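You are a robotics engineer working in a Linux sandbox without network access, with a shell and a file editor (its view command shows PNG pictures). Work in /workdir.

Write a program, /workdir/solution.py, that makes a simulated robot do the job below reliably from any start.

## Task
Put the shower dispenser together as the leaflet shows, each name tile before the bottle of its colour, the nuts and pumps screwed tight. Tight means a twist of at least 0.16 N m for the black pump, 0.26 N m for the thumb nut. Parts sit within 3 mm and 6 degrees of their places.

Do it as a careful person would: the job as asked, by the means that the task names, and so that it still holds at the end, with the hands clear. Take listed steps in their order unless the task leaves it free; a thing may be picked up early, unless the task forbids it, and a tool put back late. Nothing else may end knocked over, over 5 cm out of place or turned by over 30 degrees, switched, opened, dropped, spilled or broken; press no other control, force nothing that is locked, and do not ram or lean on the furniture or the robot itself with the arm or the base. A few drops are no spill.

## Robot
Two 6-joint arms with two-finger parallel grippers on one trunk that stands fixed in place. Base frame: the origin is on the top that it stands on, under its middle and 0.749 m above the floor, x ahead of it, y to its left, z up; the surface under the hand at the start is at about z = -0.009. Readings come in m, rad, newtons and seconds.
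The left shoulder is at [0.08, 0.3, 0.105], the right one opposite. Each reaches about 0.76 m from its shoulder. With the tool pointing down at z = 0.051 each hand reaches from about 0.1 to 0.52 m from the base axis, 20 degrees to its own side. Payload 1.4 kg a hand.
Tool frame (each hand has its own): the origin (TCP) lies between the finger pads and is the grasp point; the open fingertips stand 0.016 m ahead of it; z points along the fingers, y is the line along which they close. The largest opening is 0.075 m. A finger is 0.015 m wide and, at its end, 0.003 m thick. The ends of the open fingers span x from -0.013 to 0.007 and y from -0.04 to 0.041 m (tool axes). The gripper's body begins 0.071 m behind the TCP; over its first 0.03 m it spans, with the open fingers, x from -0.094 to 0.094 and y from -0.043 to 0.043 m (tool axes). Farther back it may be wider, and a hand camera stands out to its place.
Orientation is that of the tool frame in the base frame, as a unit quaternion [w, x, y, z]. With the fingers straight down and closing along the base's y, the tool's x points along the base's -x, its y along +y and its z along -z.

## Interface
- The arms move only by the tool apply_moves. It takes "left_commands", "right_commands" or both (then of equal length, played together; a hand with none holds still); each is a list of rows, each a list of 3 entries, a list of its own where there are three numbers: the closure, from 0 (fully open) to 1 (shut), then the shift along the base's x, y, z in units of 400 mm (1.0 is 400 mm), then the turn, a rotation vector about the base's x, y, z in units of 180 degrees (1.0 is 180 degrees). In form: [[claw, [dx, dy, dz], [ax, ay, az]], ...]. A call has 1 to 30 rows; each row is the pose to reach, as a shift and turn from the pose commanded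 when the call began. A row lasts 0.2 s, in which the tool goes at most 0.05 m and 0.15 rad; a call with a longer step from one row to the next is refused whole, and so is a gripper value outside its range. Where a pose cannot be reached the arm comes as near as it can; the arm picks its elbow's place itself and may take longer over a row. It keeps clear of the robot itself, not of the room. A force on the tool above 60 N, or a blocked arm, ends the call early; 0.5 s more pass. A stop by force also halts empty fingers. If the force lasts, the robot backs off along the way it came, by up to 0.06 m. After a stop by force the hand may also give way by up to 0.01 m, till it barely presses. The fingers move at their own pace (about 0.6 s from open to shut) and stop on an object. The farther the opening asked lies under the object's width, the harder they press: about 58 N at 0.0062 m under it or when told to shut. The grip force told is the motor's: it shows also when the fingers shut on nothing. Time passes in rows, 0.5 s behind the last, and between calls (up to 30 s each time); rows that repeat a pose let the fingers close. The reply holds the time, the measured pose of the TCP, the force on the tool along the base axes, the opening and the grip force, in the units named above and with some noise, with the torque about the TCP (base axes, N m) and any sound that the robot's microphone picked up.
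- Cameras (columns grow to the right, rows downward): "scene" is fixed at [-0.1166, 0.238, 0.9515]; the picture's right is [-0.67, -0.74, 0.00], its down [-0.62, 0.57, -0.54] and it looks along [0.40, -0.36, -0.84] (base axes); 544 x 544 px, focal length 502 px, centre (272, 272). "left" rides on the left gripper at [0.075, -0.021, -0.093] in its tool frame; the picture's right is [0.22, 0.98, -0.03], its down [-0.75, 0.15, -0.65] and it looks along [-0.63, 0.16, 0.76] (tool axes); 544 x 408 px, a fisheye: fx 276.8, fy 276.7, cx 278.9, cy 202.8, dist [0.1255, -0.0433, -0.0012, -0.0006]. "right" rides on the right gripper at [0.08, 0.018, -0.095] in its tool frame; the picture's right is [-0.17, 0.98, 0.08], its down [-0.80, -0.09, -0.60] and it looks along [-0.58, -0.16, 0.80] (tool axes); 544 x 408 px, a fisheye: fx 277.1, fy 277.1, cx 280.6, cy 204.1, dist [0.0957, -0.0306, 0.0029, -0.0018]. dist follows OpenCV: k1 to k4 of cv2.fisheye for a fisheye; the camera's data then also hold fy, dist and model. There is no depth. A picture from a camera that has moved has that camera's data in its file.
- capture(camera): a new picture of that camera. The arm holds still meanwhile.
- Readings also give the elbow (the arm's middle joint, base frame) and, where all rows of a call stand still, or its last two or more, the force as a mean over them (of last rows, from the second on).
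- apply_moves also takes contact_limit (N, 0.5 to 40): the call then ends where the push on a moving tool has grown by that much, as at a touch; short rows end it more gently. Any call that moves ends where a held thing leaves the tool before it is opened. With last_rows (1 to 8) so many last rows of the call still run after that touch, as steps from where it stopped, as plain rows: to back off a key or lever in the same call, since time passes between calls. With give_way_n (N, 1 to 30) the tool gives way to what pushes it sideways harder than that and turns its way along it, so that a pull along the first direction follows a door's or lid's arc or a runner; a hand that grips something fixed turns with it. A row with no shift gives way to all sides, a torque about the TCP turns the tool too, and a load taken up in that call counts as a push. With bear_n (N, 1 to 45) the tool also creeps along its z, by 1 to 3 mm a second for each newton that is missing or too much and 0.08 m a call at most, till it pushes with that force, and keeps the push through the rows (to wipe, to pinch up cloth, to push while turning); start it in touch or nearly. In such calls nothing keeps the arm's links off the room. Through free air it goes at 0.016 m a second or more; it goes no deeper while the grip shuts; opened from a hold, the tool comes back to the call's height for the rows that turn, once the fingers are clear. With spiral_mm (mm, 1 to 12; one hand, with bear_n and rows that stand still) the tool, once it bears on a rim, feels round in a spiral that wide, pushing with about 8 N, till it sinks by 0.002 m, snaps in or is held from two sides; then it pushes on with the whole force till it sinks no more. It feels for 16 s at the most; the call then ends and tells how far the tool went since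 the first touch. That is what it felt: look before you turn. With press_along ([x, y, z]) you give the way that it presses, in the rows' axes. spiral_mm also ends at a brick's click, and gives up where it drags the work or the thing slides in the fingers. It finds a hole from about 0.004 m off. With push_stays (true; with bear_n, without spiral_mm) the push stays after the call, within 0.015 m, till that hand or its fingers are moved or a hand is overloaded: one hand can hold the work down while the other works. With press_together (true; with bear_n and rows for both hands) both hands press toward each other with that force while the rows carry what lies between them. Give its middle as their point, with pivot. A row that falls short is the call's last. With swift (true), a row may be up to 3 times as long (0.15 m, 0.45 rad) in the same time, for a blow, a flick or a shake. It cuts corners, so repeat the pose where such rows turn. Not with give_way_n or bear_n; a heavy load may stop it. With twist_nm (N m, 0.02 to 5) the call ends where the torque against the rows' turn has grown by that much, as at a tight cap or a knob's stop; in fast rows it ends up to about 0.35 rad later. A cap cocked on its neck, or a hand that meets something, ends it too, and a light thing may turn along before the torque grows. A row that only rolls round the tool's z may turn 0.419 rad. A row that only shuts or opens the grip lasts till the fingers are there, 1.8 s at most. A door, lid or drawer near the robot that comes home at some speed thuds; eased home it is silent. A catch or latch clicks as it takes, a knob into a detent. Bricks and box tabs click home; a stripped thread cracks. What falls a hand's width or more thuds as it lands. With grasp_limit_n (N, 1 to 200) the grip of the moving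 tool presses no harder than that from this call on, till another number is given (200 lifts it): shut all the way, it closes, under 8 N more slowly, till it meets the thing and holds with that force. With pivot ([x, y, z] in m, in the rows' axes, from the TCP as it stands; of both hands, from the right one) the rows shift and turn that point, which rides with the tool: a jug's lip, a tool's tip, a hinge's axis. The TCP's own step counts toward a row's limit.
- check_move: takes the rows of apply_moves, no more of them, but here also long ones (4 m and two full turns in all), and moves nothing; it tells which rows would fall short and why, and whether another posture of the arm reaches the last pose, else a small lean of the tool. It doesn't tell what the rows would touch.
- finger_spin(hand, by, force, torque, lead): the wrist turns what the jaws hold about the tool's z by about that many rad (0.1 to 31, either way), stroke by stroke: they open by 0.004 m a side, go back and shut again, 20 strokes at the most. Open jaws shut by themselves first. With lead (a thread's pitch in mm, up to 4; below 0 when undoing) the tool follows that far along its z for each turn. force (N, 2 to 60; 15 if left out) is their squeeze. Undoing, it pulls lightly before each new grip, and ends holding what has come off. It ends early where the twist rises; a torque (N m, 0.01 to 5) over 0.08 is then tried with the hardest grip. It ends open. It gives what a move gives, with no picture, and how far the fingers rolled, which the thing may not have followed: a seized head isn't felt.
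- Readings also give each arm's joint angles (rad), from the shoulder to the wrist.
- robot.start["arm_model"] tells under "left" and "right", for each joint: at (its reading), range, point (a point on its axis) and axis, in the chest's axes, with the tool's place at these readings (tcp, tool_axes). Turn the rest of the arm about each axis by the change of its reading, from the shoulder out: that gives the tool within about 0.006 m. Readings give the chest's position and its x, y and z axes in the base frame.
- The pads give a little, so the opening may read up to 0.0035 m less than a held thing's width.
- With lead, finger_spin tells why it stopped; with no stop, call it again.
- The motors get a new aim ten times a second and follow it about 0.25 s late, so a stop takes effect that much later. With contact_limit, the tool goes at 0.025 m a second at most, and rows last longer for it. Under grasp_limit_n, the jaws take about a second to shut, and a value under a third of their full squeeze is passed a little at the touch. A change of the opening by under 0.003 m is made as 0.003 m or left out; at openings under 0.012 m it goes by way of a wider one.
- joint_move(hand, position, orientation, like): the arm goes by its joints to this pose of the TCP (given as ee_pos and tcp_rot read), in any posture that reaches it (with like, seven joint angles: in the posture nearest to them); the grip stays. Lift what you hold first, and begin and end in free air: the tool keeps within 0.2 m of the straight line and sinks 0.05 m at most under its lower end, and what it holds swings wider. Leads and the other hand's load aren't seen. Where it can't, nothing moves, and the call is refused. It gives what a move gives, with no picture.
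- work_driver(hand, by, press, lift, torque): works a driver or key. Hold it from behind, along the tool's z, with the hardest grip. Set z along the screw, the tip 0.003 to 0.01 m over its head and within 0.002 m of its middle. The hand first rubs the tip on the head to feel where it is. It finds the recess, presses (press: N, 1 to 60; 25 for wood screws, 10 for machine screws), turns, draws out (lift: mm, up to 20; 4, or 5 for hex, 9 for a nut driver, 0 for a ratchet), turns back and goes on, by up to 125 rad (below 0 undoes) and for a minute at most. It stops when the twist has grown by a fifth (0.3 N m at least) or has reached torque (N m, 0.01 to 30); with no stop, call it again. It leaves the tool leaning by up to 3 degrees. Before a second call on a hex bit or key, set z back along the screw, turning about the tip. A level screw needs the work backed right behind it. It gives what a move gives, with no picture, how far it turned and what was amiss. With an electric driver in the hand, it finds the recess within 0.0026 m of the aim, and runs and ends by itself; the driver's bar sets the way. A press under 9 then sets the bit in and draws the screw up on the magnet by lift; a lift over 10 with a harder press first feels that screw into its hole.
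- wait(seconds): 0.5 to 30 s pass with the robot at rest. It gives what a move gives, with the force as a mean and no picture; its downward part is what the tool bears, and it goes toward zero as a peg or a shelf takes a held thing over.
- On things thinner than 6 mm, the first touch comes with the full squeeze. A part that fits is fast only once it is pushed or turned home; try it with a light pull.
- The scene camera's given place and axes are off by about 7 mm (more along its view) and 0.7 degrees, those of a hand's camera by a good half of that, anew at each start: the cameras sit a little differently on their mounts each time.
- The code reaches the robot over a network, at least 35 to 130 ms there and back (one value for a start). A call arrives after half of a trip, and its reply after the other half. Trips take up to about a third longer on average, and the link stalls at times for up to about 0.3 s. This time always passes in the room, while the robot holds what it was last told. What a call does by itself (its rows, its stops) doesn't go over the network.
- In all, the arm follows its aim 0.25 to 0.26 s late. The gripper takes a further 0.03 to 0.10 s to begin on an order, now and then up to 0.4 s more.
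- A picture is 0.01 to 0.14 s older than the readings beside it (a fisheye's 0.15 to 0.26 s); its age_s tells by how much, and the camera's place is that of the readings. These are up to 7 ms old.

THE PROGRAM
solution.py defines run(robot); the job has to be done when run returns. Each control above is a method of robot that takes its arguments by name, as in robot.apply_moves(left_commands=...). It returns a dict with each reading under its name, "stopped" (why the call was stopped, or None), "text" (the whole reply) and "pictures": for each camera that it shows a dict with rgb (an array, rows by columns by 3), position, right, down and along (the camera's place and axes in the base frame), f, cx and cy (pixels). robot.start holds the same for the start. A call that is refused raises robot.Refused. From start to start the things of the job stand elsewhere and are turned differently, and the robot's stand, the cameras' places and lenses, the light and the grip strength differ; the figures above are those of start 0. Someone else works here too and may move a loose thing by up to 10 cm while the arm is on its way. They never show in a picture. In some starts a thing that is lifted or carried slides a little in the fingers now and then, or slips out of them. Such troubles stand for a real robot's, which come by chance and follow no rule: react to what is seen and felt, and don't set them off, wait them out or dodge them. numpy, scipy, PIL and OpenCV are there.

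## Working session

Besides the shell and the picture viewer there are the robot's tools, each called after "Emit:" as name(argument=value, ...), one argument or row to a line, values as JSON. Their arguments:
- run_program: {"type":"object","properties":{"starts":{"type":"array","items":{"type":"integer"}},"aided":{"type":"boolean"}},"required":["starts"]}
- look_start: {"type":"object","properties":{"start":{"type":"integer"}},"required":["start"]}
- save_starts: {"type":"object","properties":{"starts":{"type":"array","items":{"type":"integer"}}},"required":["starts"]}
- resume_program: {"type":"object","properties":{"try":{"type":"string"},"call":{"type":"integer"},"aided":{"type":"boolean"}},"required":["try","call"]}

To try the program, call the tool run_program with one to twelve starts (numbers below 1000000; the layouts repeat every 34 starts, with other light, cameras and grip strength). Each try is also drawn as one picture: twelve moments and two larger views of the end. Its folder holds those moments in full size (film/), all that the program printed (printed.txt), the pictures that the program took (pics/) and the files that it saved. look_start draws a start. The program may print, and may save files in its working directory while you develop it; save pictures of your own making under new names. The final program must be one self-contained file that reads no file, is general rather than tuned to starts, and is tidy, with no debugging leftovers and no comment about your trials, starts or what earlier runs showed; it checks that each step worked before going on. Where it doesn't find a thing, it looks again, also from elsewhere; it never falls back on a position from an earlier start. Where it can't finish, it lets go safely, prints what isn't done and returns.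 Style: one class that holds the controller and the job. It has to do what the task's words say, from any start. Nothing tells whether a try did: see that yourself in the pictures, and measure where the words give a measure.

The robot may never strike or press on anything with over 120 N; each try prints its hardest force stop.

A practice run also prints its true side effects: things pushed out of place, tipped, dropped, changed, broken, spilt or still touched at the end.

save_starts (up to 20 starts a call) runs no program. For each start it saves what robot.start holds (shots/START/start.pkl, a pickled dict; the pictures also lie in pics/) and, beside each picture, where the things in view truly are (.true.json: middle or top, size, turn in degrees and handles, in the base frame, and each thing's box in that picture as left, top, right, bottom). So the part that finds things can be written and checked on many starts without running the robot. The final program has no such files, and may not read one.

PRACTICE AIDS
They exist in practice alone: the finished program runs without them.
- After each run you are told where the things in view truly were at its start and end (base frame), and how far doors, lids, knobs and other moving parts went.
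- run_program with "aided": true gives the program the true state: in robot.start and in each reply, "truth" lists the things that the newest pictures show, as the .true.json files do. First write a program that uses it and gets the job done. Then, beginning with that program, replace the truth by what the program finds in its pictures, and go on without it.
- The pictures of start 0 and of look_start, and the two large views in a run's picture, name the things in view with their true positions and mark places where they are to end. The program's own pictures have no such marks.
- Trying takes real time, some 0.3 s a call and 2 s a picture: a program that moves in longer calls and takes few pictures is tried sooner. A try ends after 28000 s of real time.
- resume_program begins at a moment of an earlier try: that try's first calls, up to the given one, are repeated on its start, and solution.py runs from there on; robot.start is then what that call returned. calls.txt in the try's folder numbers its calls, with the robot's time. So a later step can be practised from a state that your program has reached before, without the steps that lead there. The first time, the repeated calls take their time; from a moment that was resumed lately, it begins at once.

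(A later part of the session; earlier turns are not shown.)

View /workdir/v/a.jpg

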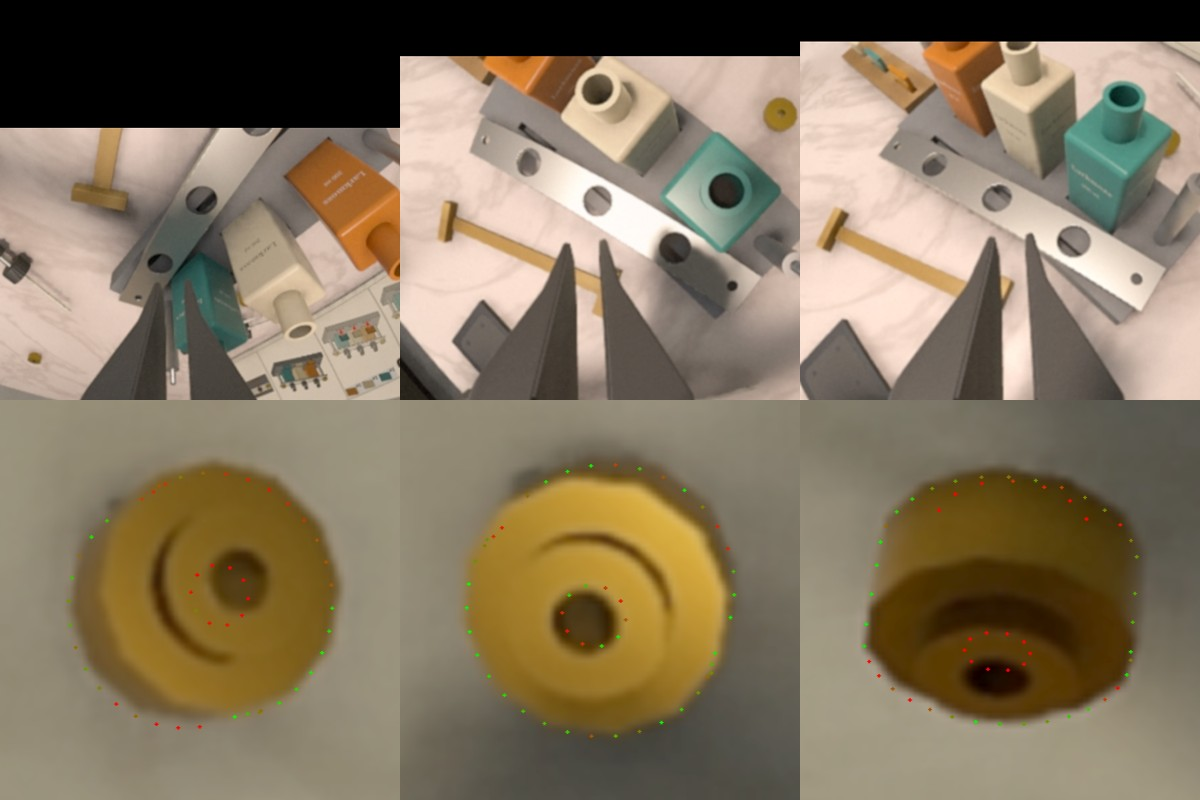

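```bash
cd /workdir; ls; wc -l src/*.py
```

```text
build.py
data
dev
lay.py
lg.sh
m.py
pics
runs
shots
sm.sh
solution.py
src
start0
v
z.py
   116 src/00_geometry.py
   138 src/10_arm.py
   120 src/20_shapes.py
   108 src/25_parts.py
   150 src/30_vision.py
   133 src/35_calibration.py
   165 src/40_finding.py
    75 src/45_grips.py
   117 src/50_motion.py
    88 src/55_paths.py
   248 src/60_seeing.py
    89 src/65_planning.py
   262 src/70_handling.py
    85 src/80_job.py
  1894 total
```

```bash
cd /workdir; cat src/00_geometry.py src/10_arm.py src/20_shapes.py src/25_parts.py
```

```text
"""Assemble the shower dispenser with two soft arms and their hand cameras.

The arms first look over the table and calibrate their joints and cameras on its
pattern. Parts are found and followed by fitting their outlines to the pictures.
Each part is then taken, carried and fitted in the order of the leaflet: bottles,
locking bar, thumb nuts, pumps, name tiles.

Poses are 4 x 4 matrices in the base frame, with z counted from the table's top;
units are m, rad, N and s.
"""
import contextlib
import functools
import itertools
import math
from types import SimpleNamespace as Record

import cv2
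import numpy as np
from scipy.sparse.csgraph import dijkstra
from scipy.spatial.transform import Rotation

X, Y, Z = np.eye(3)
DEG = np.pi / 180


# ---------------------------------------------------------------- geometry

def length(v):
    return np.sqrt(np.sum(np.square(v), axis=-1))


def unit(v):
    return v / (length(v)[..., None] + 1e-12)


def dot(a, b):
    return np.sum(a * b, axis=-1)


def shift(x=0.0, y=0.0, z=0.0):
    """Translation; the arguments may be arrays."""
    offset = np.stack(np.broadcast_arrays(x, y, z), -1)
    pose = np.tile(np.eye(4), offset.shape[:-1] + (1, 1))
    pose[..., :3, 3] = offset
    return pose


def turn(axis, angle):
    """Rotation about the axis "x", "y" or "z"; the angle may be an array."""
    i, j = {"x": (1, 2), "y": (2, 0), "z": (0, 1)}[axis]
    pose = np.tile(np.eye(4), np.shape(angle) + (1, 1))
    pose[..., i, i] = pose[..., j, j] = np.cos(angle)
    pose[..., j, i] = np.sin(angle)
    pose[..., i, j] = -np.sin(angle)
    return pose


def invert(pose):
    return np.linalg.inv(pose)


def apply(pose, points):
    """Points (n x 3) carried by one pose or by a stack of poses."""
    return points @ pose[..., :3, :3].swapaxes(-1, -2) + pose[..., None, :3, 3]


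def nudge(pose, step):
    """The pose shifted by step[:3] and turned about its origin by step[3:]."""
    result = pose.copy()
    result[:3, 3] += step[:3]
    result[:3, :3] = Rotation.from_rotvec(step[3:]).as_matrix() @ pose[:3, :3]
    return result


def gap(start, end):
    """The step for nudge that leads from one pose to another."""
    spin = Rotation.from_matrix(end[:3, :3] @ start[:3, :3].T).as_rotvec()
    return np.r_[end[:3, 3] - start[:3, 3], spin]


def between(start, end, step):
    """Poses on the straight way from start (left out) to end, step (m) or 5 * step (rad) apart at most."""
    whole = gap(start, end)
    count = int(max(length(whole[:3]), length(whole[3:]) / 5) / step) + 1
    return np.array([nudge(start, whole * (n + 1) / count) for n in range(count)])


def yaw_of(pose):
    return np.arctan2(pose[1, 0], pose[0, 0])


def upright(pose):
    return shift(*pose[:3, 3]) @ turn("z", yaw_of(pose))


def grid(*axes):
    """Every combination of the given values, one flat array for each axis."""
    return [a.ravel() for a in np.meshgrid(*axes, indexing="ij")]


def shortest_way(roads, is_open):
    """The nodes on the shortest way from node 0 to node 1 by open roads, given their lengths; None if none is found."""
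    is_open = functools.cache(lambda a, b, test=is_open: test([a, b]))
    for _ in range(150):
        onward = dijkstra(roads, indices=1, return_predecessors=True)[1]
        way = [0, onward[0]]
        while way[-1] > 1:
            way.append(onward[way[-1]])
        if way[-1] != 1:
            break
        blocked = [(a, b) for a, b in zip(way, way[1:]) if not is_open(a, b)]
        if not blocked:
            return way
        for a, b in blocked:
            roads[a, b] = roads[b, a] = 0
    return None
# ---------------------------------------------------------------- the arms
# Joint angles q: swing, shoulder, elbow, wrist pitch, wrist yaw, roll.
# side is 1 for the left arm and -1 for the right one.

UPPER_ARM, FOREARM, WRIST, ELBOW_BEND = 0.264, 0.2522, 0.074, 0.2402
TCP_FROM_WRIST = np.array([0.044, 0.0, 0.1663])
JOINT_LOW = np.array([-2.58, -1.53, 0.3, -1.535, -1.5, -2.055])
JOINT_HIGH = np.array([2.58, 2.05, 3.05, 1.535, 1.5, 2.055])
# The widest opening of the fingers, and by how much they open wider than what they take.
FULL_OPENING, SPARE = 0.075, 0.012
# By how much the hand may be tilted against what is known.
TILT_DOUBT = 0.025
# How far a joint's command must lead it, backward and forward, to overcome its friction; what share of its load
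# adds to that friction; and by what share of the lead the joint jerks when it comes free.
DEAD_BAND = np.array([(0.8, 0.85, 0.85, 1.35, 0.95, 0.95), (0.65, 0.4, 0.45, 1.3, 0.95, 0.95)]) * DEG
LOAD_FRICTION = np.array([[0.175], [0.125]])
JERK = np.array([0.08, 0.14, 0.12, 0.07, 0.06, 0.05])
STIFFNESS = np.array([80, 80, 80, 40, 10, 10])
JOINT_SETS = np.array(list(itertools.product((0, 1), repeat=6))[1:])
# Expected value and spread of what is calibrated: six joint offsets, four flexes under weight and
# three plays; the camera's shift and turn on its mount; the shift and turn of the arm's base.
JOINT_TRIMS, CAMERA_TRIMS, BASE_TRIMS = np.s_[:13], np.s_[13:19], np.s_[19:]
TRIM_MEAN = np.r_[np.zeros(6), np.array([0.035, 0.03, 0.19, 0.18, 0.09, 0.05, 0.18]) * DEG,
                  np.zeros(6), 0, 0, 0.005, 0, -DEG, 0]
TRIM_SPREAD = np.r_[np.array([0.4, 0.5, 1, 1.7, 1.5, 2.5, 0.015, 0.02, 0.05, 0.07, 0.04, 0.06, 0.1]) * DEG,
                    0.005, 0.003, 0.005, np.full(3, 0.25 * DEG), 0.01, 0.004, 0.006, np.array([0.2, 0.4, 0.1]) * DEG]


def linkage(base, q):
    """A point on each joint's axis, these axes, and the tool's pose."""
    swing, shoulder, elbow, pitch, yaw, roll = np.moveaxis(np.asarray(q, float), -1, 0)
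    plane = base @ turn("z", swing)
    out, across, up, origin = np.moveaxis(plane[..., :3, :], -1, 0)
    points = [origin, origin + 0.02 * out]
    for size, angle in ((UPPER_ARM, shoulder), (FOREARM, shoulder + elbow - ELBOW_BEND),
                        (WRIST, shoulder + elbow + pitch)):
        points.append(points[-1] + size * (np.sin(angle)[..., None] * out + np.cos(angle)[..., None] * up))
    wrist = plane @ turn("y", shoulder + elbow + pitch)
    tool = wrist @ turn("x", yaw) @ turn("z", roll)
    tool[..., :3, 3] = points[-1] + tool[..., :3, :3] @ TCP_FROM_WRIST
    axes = [up, across, across, across, wrist[..., :3, 0], tool[..., :3, 2]]
    return np.stack(points + points[-1:], -2), np.stack(axes, -2), tool


def tool_pose(base, q):
    return linkage(base, q)[2]


def joint_angles(base, tool):
    """Inverse kinematics, elbow up; NaN where the pose is too far away."""
    tool = invert(base) @ tool
    wrist = tool[..., :3, 3] - tool[..., :3, :3] @ TCP_FROM_WRIST
    swing = np.arctan2(wrist[..., 1], wrist[..., 0])
    local = turn("z", -swing) @ tool
    slope = np.arctan2(local[..., 0, 2], local[..., 2, 2]) % (2 * np.pi)
    out = length(wrist[..., :2]) - 0.02 - WRIST * np.sin(slope)
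    up = wrist[..., 2] - WRIST * np.cos(slope)
    cosine = (out ** 2 + up ** 2 - UPPER_ARM ** 2 - FOREARM ** 2) / (2 * UPPER_ARM * FOREARM)
    bend = np.arccos(np.where(np.abs(cosine) <= 1, cosine, np.nan))
    shoulder = np.arctan2(out, up) - np.arctan2(FOREARM * np.sin(bend), UPPER_ARM + FOREARM * cosine)
    return np.stack([swing, shoulder, bend + ELBOW_BEND, slope - shoulder - bend - ELBOW_BEND,
                     -np.arcsin(np.clip(local[..., 1, 2], -1, 1)),
                     np.arctan2(local[..., 1, 0], local[..., 1, 1])], -1)


def jacobian(base, q, point):
    """Shift (rows 0-2) and turn (rows 3-5) of a point of the hand for each joint."""
    points, axes, _ = linkage(base, q)
    return np.r_[np.cross(axes, point - points).T, axes.T]


def load_on(q):
    """The torque that the arm's weight puts on each joint."""
    points, axes, tool = linkage(shift(), q)
    masses = np.array([1.47, 0.98, 0.47, 0.4, 0.7])
    centres = np.array([points[1:3].mean(0), points[2:4].mean(0), points[4], points[4] + 0.036 * tool[:3, 2],
                        points[4] + tool[:3, :3] @ [0.005, 0, 0.07]])
    return 9.81 * masses @ np.tril(dot(np.cross(axes, Z), centres[:, None] - points), 1)


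def error_terms(q, heading):
    """Matrix from the joint trims to the true joint angles less the readings."""
    load = load_on(q)
    play = np.diag([-heading, 0, 0, np.tanh(load[3] / 0.1), np.tanh(load[4] / 0.1), 0])
    return np.c_[np.eye(6), np.diag(load)[:, 1:5], play[:, [0, 3, 4]]]


def lead_for(arm, q, ways):
    """What to add to the command of joints that are to move in these ways (from -1 to 1), for rows of angles."""
    bands = DEAD_BAND + arm.drag + [LOAD_FRICTION * np.abs(load_on(row)) / STIFFNESS for row in q]
    return ways * np.where(ways > 0, bands[:, 1], bands[:, 0])


def finger_balls(opening):
    """Balls (x, y, z, radius) that fill the two fingers, in the tool frame."""
    rows = ((0.014, 0.002, (-0.008, -0.002, 0.004)), (0.007, 0.0025, (-0.013, -0.005, 0.003)),
            (-0.002, 0.0035, (-0.02, -0.009, 0.002)), (-0.012, 0.0045, (-0.028, -0.014, 0.001)),
            (-0.024, 0.007, (-0.037, -0.019, -0.001)), (-0.038, 0.01, (-0.048, -0.026, -0.003)),
            (-0.056, 0.014, (-0.07, -0.05, -0.028, -0.006)), (-0.068, 0.009, (-0.092,)))
    return np.array([(x, sign * (opening / 2 + radius), z, radius)
                     for sign in (1, -1) for z, radius, places in rows for x in places])


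def hand_balls(side, opening):
    """Balls that fill the fingers, the gripper's body and its camera."""
    plate = [(x, y, -0.084, 0.014) for x in (-0.083, -0.058, -0.033, -0.008) for y in (-0.03, 0, 0.03)]
    racks = [(-0.097, y, -0.068, 0.009) for y in (-0.02, 0, 0.02)]
    motor = [(-0.044, 0, z, 0.033) for z in (-0.11, -0.14, -0.175)]
    stalk = [(x, -0.2 * x * side, -0.122, 0.012) for x in (0, 0.025, 0.05)]
    return np.r_[finger_balls(opening), plate, racks, motor, stalk, [(0.087, -0.017 * side, -0.108, 0.024)]]


def carry(poses, balls):
    """The balls, once for each pose."""
    return np.dstack([apply(poses, balls[:, :3]), np.tile(balls[:, 3], (len(poses), 1))])


def link_balls(points, axes):
    """Balls that fill the arm from the shoulder to the wrist, in the base frame."""
    shoulder, elbow, knuckle, wrist = (points[..., i, :] for i in range(1, 5))
    crown = elbow + 0.06 * unit(np.cross(knuckle - elbow, axes[..., 1, :]))
    centres = ([shoulder + k * (elbow - shoulder) for k in (0, 0.27, 0.52, 0.76, 1)]
               + [crown + k * (knuckle - crown) for k in (0.15, 0.36, 0.57, 0.78, 1)]
               + [wrist + 0.07 * unit(np.cross(wrist - knuckle, axes[..., 1, :]))])
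    centres = np.stack(centres, -2)
    radii = np.array([0.045, 0.042, 0.042, 0.042, 0.055, 0.055, 0.04, 0.04, 0.04, 0.045, 0.042])
    return np.concatenate([centres, np.broadcast_to(radii[:, None], centres.shape[:-1] + (1,))], -1)


def subdivide(path, step):
    """The joint path, less its start, in steps of at most step (m) and 3 * step (rad) of the tool."""
    steps = []
    for start, end in zip(path, path[1:]):
        poses = tool_pose(shift(), np.linspace(start, end, 9))
        change = np.diff(poses, axis=0)
        fastest = max(length(change[:, :3, 3]).max(), length(length(change[:, :3, :3])).max() / 18 ** 0.5)
        steps.extend(np.linspace(start, end, int(8.2 * fastest / step) + 2)[1:])
    return np.array(steps)
# ---------------------------------------------------------------- shapes
# A piece is a pair (solids, edges).
# A solid is a row: centre, half sizes, and 0 for a box, 2 for a cylinder along z or 3 for a ball.
# An edge sample is a row: point, tangent (anticlockwise round its face), normal of
# its face, normal of the face beyond, rounding radius, and the colour weights by
# which the inside stands out from the outside (zero if that isn't known).

ANY, DARK, LIGHT, YELLOW = (0, 0, 0), (-0.58, -0.58, -0.58), (0.58, 0.58, 0.58), (0.7, 0.35, -1.05)


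def edge_rows(points, tangent, face, beyond, rounding, contrast):
    columns = [np.broadcast_to(c, points.shape) for c in (points, tangent, face, beyond)]
    return np.c_[np.hstack(columns), np.full(len(points), rounding), np.broadcast_to(contrast, points.shape)]


def line(start, end, face, beyond, step, rounding=0.0, contrast=ANY):
    start, end = np.asarray(start, float), np.asarray(end, float)
    count = max(1, round(length(end - start) / step))
    points = start + (np.arange(count)[:, None] + 0.5) / count * (end - start)
    return edge_rows(points, unit(end - start), face, beyond, rounding, contrast)


def rim(centre, radius, facing=1, contrast=DARK, flat=True, count=16):
    """A circle that faces up or down: a hole in a face (flat) or a cylinder's end."""
    radial = turn("z", np.arange(count) * 2 * np.pi / count)[:, :3, 0]
    points, face, tangent = centre + radius * radial, facing * Z, np.cross(facing * Z, radial)
    edges = edge_rows(points, tangent, face, face if flat else radial, 0, contrast)
    if not flat:
        edges = np.r_[edges, edge_rows(points, -tangent, radial, face, 0, contrast)]
    return np.zeros((0, 7)), edges


def recess(centre, size_x, size_y, step, contrast=DARK):
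    """The rim of a rectangular recess in a face that looks up."""
    corners = centre + np.array([(1, 1, 0), (-1, 1, 0), (-1, -1, 0), (1, -1, 0)]) * [size_x / 2, size_y / 2, 0]
    return np.zeros((0, 7)), np.vstack([line(corners[i - 1], corners[i], Z, Z, step, 0, contrast) for i in range(4)])


def box(centre, size, step, rounding=0.0, contrast=ANY):
    half = np.array(size) / 2
    edges = []
    for face, beyond in itertools.permutations([X, Y, Z, -X, -Y, -Z], 2):
        along = np.cross(face, beyond) * (half - rounding)
        if along.any():
            middle = centre + (face + beyond) * (half - rounding)
            edges.append(line(middle - along, middle + along, face, beyond, step, rounding, contrast))
    return np.array([[*centre, *half, 0]]), np.vstack(edges)


def cylinder(x, y, bottom, top, radius, step, contrast=ANY, ends=(1, -1), count=16):
    low, high = np.array([x, y, bottom]), np.array([x, y, top])
    edges = [line(a, b, 0 * Z, 0 * Z, step, radius, contrast) for a, b in ((low, high), (high, low))]
    edges += [rim(high if end > 0 else low, radius, end, contrast, False, count)[1] for end in ends]
    return np.array([[*(low + high) / 2, radius, radius, (top - bottom) / 2, 2]]), np.vstack(edges)


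def cluster(balls):
    return np.c_[balls[:, [0, 1, 2, 3, 3, 3]], np.full(len(balls), 3)], np.zeros((0, 16))


def make_shape(pieces, scale=1.0):
    solids, edges = (np.vstack(rows) for rows in zip(*pieces))
    solids[:, :6] *= scale
    edges[:, [0, 1, 2, 12]] *= scale
    low, high = (solids[:, :3] - solids[:, 3:6]).min(0), (solids[:, :3] + solids[:, 3:6]).max(0)
    return Record(solids=solids, edges=edges, low=low, high=high, centre=(low + high) / 2,
                  radius=length(high - low) / 2)


def moved(shape, offset):
    """The shape as a piece of a larger one."""
    return shape.solids + np.r_[offset, np.zeros(4)], shape.edges + np.r_[offset, np.zeros(13)]


def centre_of(thing):
    return thing.pose[:3, :3] @ thing.shape.centre + thing.pose[:3, 3]


def corners_of(thing):
    """The eight corners of each of the thing's solids."""
    signs = np.array(grid(*[(-1, 1)] * 3)).T
    return apply(thing.pose, thing.shape.solids[:, None, :3] + signs * thing.shape.solids[:, None, 3:6])


def distance_to(solids, points):
    """Signed distance of points from the solids."""
    nearest = np.full(len(points), np.inf)
    for solid in solids:
        outside, curved = np.abs(points - solid[:3]) - solid[3:6], int(solid[6])
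        if curved:
            outside = np.c_[length(points[:, :curved] - solid[:curved]) - solid[3], outside[:, curved:]]
        nearest = np.minimum(nearest, length(np.maximum(outside, 0)) + np.minimum(outside.max(1), 0))
    return nearest


def clearance(balls, thing):
    """For each row of balls (x, y, z, radius), its distance from the thing, if that is under 0.04."""
    shape, distance = thing.shape, np.full(balls.shape[:2], 0.04)
    local = (balls[..., :3] - thing.pose[:3, 3]) @ thing.pose[:3, :3]
    outside = np.abs(local - shape.centre) - (shape.high - shape.centre)
    near = np.maximum(np.maximum(outside[..., 0], outside[..., 1]), outside[..., 2]) < balls[..., 3] + 0.04
    if near.any():
        distance[near] = distance_to(shape.solids, local[near]) - balls[near, 3]
    return distance.min(1)


def hidden_by(shape, pose, eye, points, margin):
    """Which points the shape, grown by the margin, hides from the eye."""
    origin = (eye - pose[:3, 3]) @ pose[:3, :3] - shape.solids[:, :3]
    ray = ((points - eye) @ pose[:3, :3] + 1e-9)[:, None]
    half = np.maximum(shape.solids[:, 3:6] + margin, 1e-4)
    middle, spread = -origin / ray, np.abs(half / ray)
    enter, leave = (middle - spread).max(-1), (middle + spread).min(-1)
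    square = dot(ray[..., :2], ray[..., :2])
    middle = -dot(ray[..., :2], origin[:, :2]) / square
    spread = middle ** 2 - (dot(origin[:, :2], origin[:, :2]) - half[:, 0] ** 2) / square
    spread = np.where(shape.solids[:, 6] > 0, np.sqrt(np.maximum(spread, 0)), np.inf)
    enter, leave = np.maximum(enter, middle - spread), np.minimum(leave, middle + spread)
    reached = np.minimum(leave, enter + 5 * max(margin, 0) / length(ray))
    return ((enter < leave) & (leave > 0) & (reached < 1)).any(1)
# ---------------------------------------------------------------- the dispenser
# Nominal sizes; one common scale is measured on the stand. The stand's x runs from
# left to right, its y from the name tiles to the bottles. A part's origin is the
# middle of its underside (for a pump, of its collar's).

PITCH, ROW_Y, SLOT_Y, POST_X = 0.0751, 0.016, -0.0402, 0.1302
FLOOR_Z, PLATE_Z, POST_Z, STUD_Z = 0.008, 0.028, 0.114, 0.13
BODY_Z, NECK_Z, BAR_Z, NUT_Z, COLLAR_Z, TUBE_Z, TILE_Z = 0.1044, 0.132, 0.006, 0.015, 0.0185, -0.085, 0.034
TABLE_SIZE, LEAFLET_SIZE, LEAFLET_SLOPE = (1.3, 0.85), (0.42, 0.3), 60 * DEG
PLACES = (-PITCH, 0, PITCH)
# The range of turns in which a thing's front faces the robot.
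FACING = (-165 * DEG, -15 * DEG)
# Where step 2 shows the three bottles, in parts of the leaflet's half width and of its height.
LEAFLET_BOTTLES = np.array([(-0.32, 0.685, 0), (-0.228, 0.675, 0), (-0.135, 0.665, 0)])
# For each kind of thing: how many there are, and what share of its outline must be seen.
STOCK = {"stand": (1, 0.55), "pump holder": (1, 0.2), "tile holder": (1, 0.35), "bar": (1, 0.56),
         "bottle": (3, 0.42), "tile": (3, 0.35), "pump": (3, 0.38), "nut": (2, 0.33)}
COLOURED = ("bottle", "tile")

# Where the parts come to rest in the stand, in the order of the leaflet.
SEATS = {"bottle": [(x, ROW_Y, FLOOR_Z) for x in PLACES], "bar": [(0, ROW_Y, POST_Z)],
         "nut": [(x, ROW_Y, 0.1266) for x in (-POST_X, POST_X)],
         "pump": [(x, ROW_Y, 0.1315) for x in (0, -PITCH, PITCH)],
         "tile": [(x, SLOT_Y, 0.016) for x in PLACES]}
# For what is screwed: its turns and its travel till it is home, the twist that it needs, and its turn in each row.
THREADS = {"nut": Record(turns=6.3, travel=0.0066, torque=0.26, pace=0.11),
           "pump": Record(turns=2.0, travel=0.0065, torque=0.16, pace=0.07)}


def pieces_of(kind):
    if kind == "stand":
        pieces = [box((0, 0, PLATE_Z / 2), (0.3, 0.11, PLATE_Z), 0.009)]
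        for x in PLACES:
            pieces += [recess((x, ROW_Y, PLATE_Z), 0.0497, 0.0497, 0.0085),
                       recess((x, SLOT_Y, PLATE_Z), 0.0475, 0.0074, 0.008)]
        for x in (-POST_X, POST_X):
            pieces += [cylinder(x, ROW_Y, PLATE_Z, POST_Z, 0.007, 0.01, ends=()),
                       cylinder(x, ROW_Y, POST_Z, STUD_Z, 0.003, 0.005, ends=())]
        return pieces
    if kind == "bottle":
        return [box((0, 0, BODY_Z / 2), (0.0477, 0.0477, BODY_Z), 0.0062, 0.0035),
                cylinder(0, 0, BODY_Z, NECK_Z, 0.011, 0.003, ends=()), rim(NECK_Z * Z, 0.0077, count=36)]
    if kind == "bar":
        strips = ((0, 0.0159, 0.2895, 0.0059), (PITCH / 2, 0, 0.049, 0.026), (0.1164, 0, 0.0567, 0.026))
        solids = [box((k * x, k * y, BAR_Z / 2), (*size, BAR_Z), 1)[0] for x, y, *size in strips for k in (1, -1)]
        return ([(np.vstack(solids), box((0, 0, BAR_Z / 2), (0.2895, 0.0377, BAR_Z), 0.009)[1])]
                + [rim((x, 0, BAR_Z), 0.013, contrast=ANY) for x in PLACES]
                + [rim((x, 0, BAR_Z), 0.004, count=8) for x in (-POST_X, POST_X)])
    if kind == "nut":
        return [cylinder(0, 0, 0.004, NUT_Z, 0.013, 0.004, YELLOW, count=32), rim(NUT_Z * Z, 0.0032, count=10),
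                cylinder(0, 0, 0, 0.004, 0.008, 0.004, YELLOW, (-1,))]
    if kind == "pump":
        return [cylinder(0, 0, 0, COLLAR_Z, 0.0154, 0.004, DARK), cylinder(0, 0, 0.034, 0.045, 0.0103, 0.004, DARK),
                cylinder(0, 0, COLLAR_Z, 0.034, 0.0045, 0.014, ends=()),
                cylinder(0, 0, TUBE_Z, 0, 0.0022, 0.005, ANY, (-1,), 6),
                box((0.019, 0, 0.0413), (0.022, 0.0057, 0.0057), 0.003, 0.0024, DARK)]
    if kind == "tile":
        return [box((0, 0, TILE_Z / 2), (0.046, 0.006, TILE_Z), 0.003)]
    if kind == "tile holder":
        return [box((0, 0, 0.008), (0.22, 0.05, 0.016), 0.008, contrast=YELLOW)]
    if kind == "pump holder":
        return [box(centre, size, 0.01, contrast=YELLOW) for centre, size in (
            ((0, 0, 0.004), (0.21, 0.08, 0.008)), ((0, 0, 0.095), (0.21, 0.05, 0.01)),
            ((-0.1, 0, 0.05), (0.01, 0.05, 0.1)), ((0.1, 0, 0.05), (0.01, 0.05, 0.1)))]
    if kind == "bar rest":
        return [box((x, 0, 0.006), (0.02, 0.05, 0.012), 1) for x in (-0.09, 0.09)]
    if kind == "table":
        return [(box((0, 0, -0.02), TABLE_SIZE + (0.04,), 1)[0], recess(0 * Z, *TABLE_SIZE, 0.02, ANY)[1])]
    if kind == "walls":
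        return [box(centre, (2, 2, 2), 9) for centre in ((-1.8, 0, 0), (1.75, 0, 0), (0, 1.42, 0))]
    behind = box((0, LEAFLET_SIZE[1] / 2, -0.05), LEAFLET_SIZE + (0.1,), 1)[0]
    return [(behind, recess((0, LEAFLET_SIZE[1] / 2, 0), *LEAFLET_SIZE, 0.01, LIGHT)[1])]


def rests_of(kind, scale):
    """The ways in which a thing may lie on the table, the usual one first."""
    return {
        "bottle": [shift(), shift(z=0.024 * scale) @ turn("y", 90 * DEG)],
        "bar": [shift(z=0.012 * scale), shift()],
        "nut": [shift(), shift(z=0.013 * scale) @ turn("y", 90 * DEG)],
        "pump": [shift(z=0.018 * scale) @ turn("y", -98 * DEG), shift(z=0.024 * scale) @ turn("y", -92 * DEG)],
        "tile": [shift(z=0.003 * scale) @ turn("x", 90 * DEG), shift()],
        "pump holder": [shift(), shift(z=0.105 * scale) @ turn("y", 90 * DEG)],
    }.get(kind, [shift()])


def make_thing(kind, pose, scale=1.0, pieces=None):
    """A thing in the room. Once it is fitted, seat is its pose in the stand's frame."""
    return Record(kind=kind, pose=pose, shape=make_shape(pieces or pieces_of(kind), scale), seat=None,
                  inspected=False, failures=[], turned=0.0, tight=kind not in THREADS)


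def hand_of(arm):
    """The gripper, as a thing that hides others."""
    fingers = [box((x, sign * (arm.opening + thick) / 2, z), (0.012 - 2 * x, thick, size), 1) for sign in (1, -1)
               for x, z, thick, size in ((-0.006, 0.008, 0.006, 0.018), (-0.017, -0.014, 0.012, 0.028))]
    return make_thing("robot", arm.tool, pieces=fingers + [box((-0.04, 0, -0.13), (0.092, 0.08, 0.204), 1),
                                                           box((0.05, 0, -0.115), (0.12, 0.07, 0.05), 1)])


def robot_fixtures(arms):
    """The scene camera's pole and the arms' feet."""
    ends = [cylinder(x, 0, bottom, top, radius, 1) for x, bottom, top, radius in (
        (0, 0, 0.065, 0.058), (0, 0, 0.12, 0.044), (-0.155, 0.52, 1, 0.07))]
    foot = [box((0, 0, -0.08), size, 1) for size in ((0.048, 0.228, 0.08), (0.088, 0.2, 0.08), (0.088, 0.11, 0.18))]
    return [make_thing("robot", shift(), pieces=ends),
            make_thing("robot", shift(z=0.105) @ turn("y", -0.346), pieces=[cylinder(0, 0, 0, 0.46, 0.027, 1)]),
            *(make_thing("robot", arm.base, pieces=foot) for arm in arms)]
```

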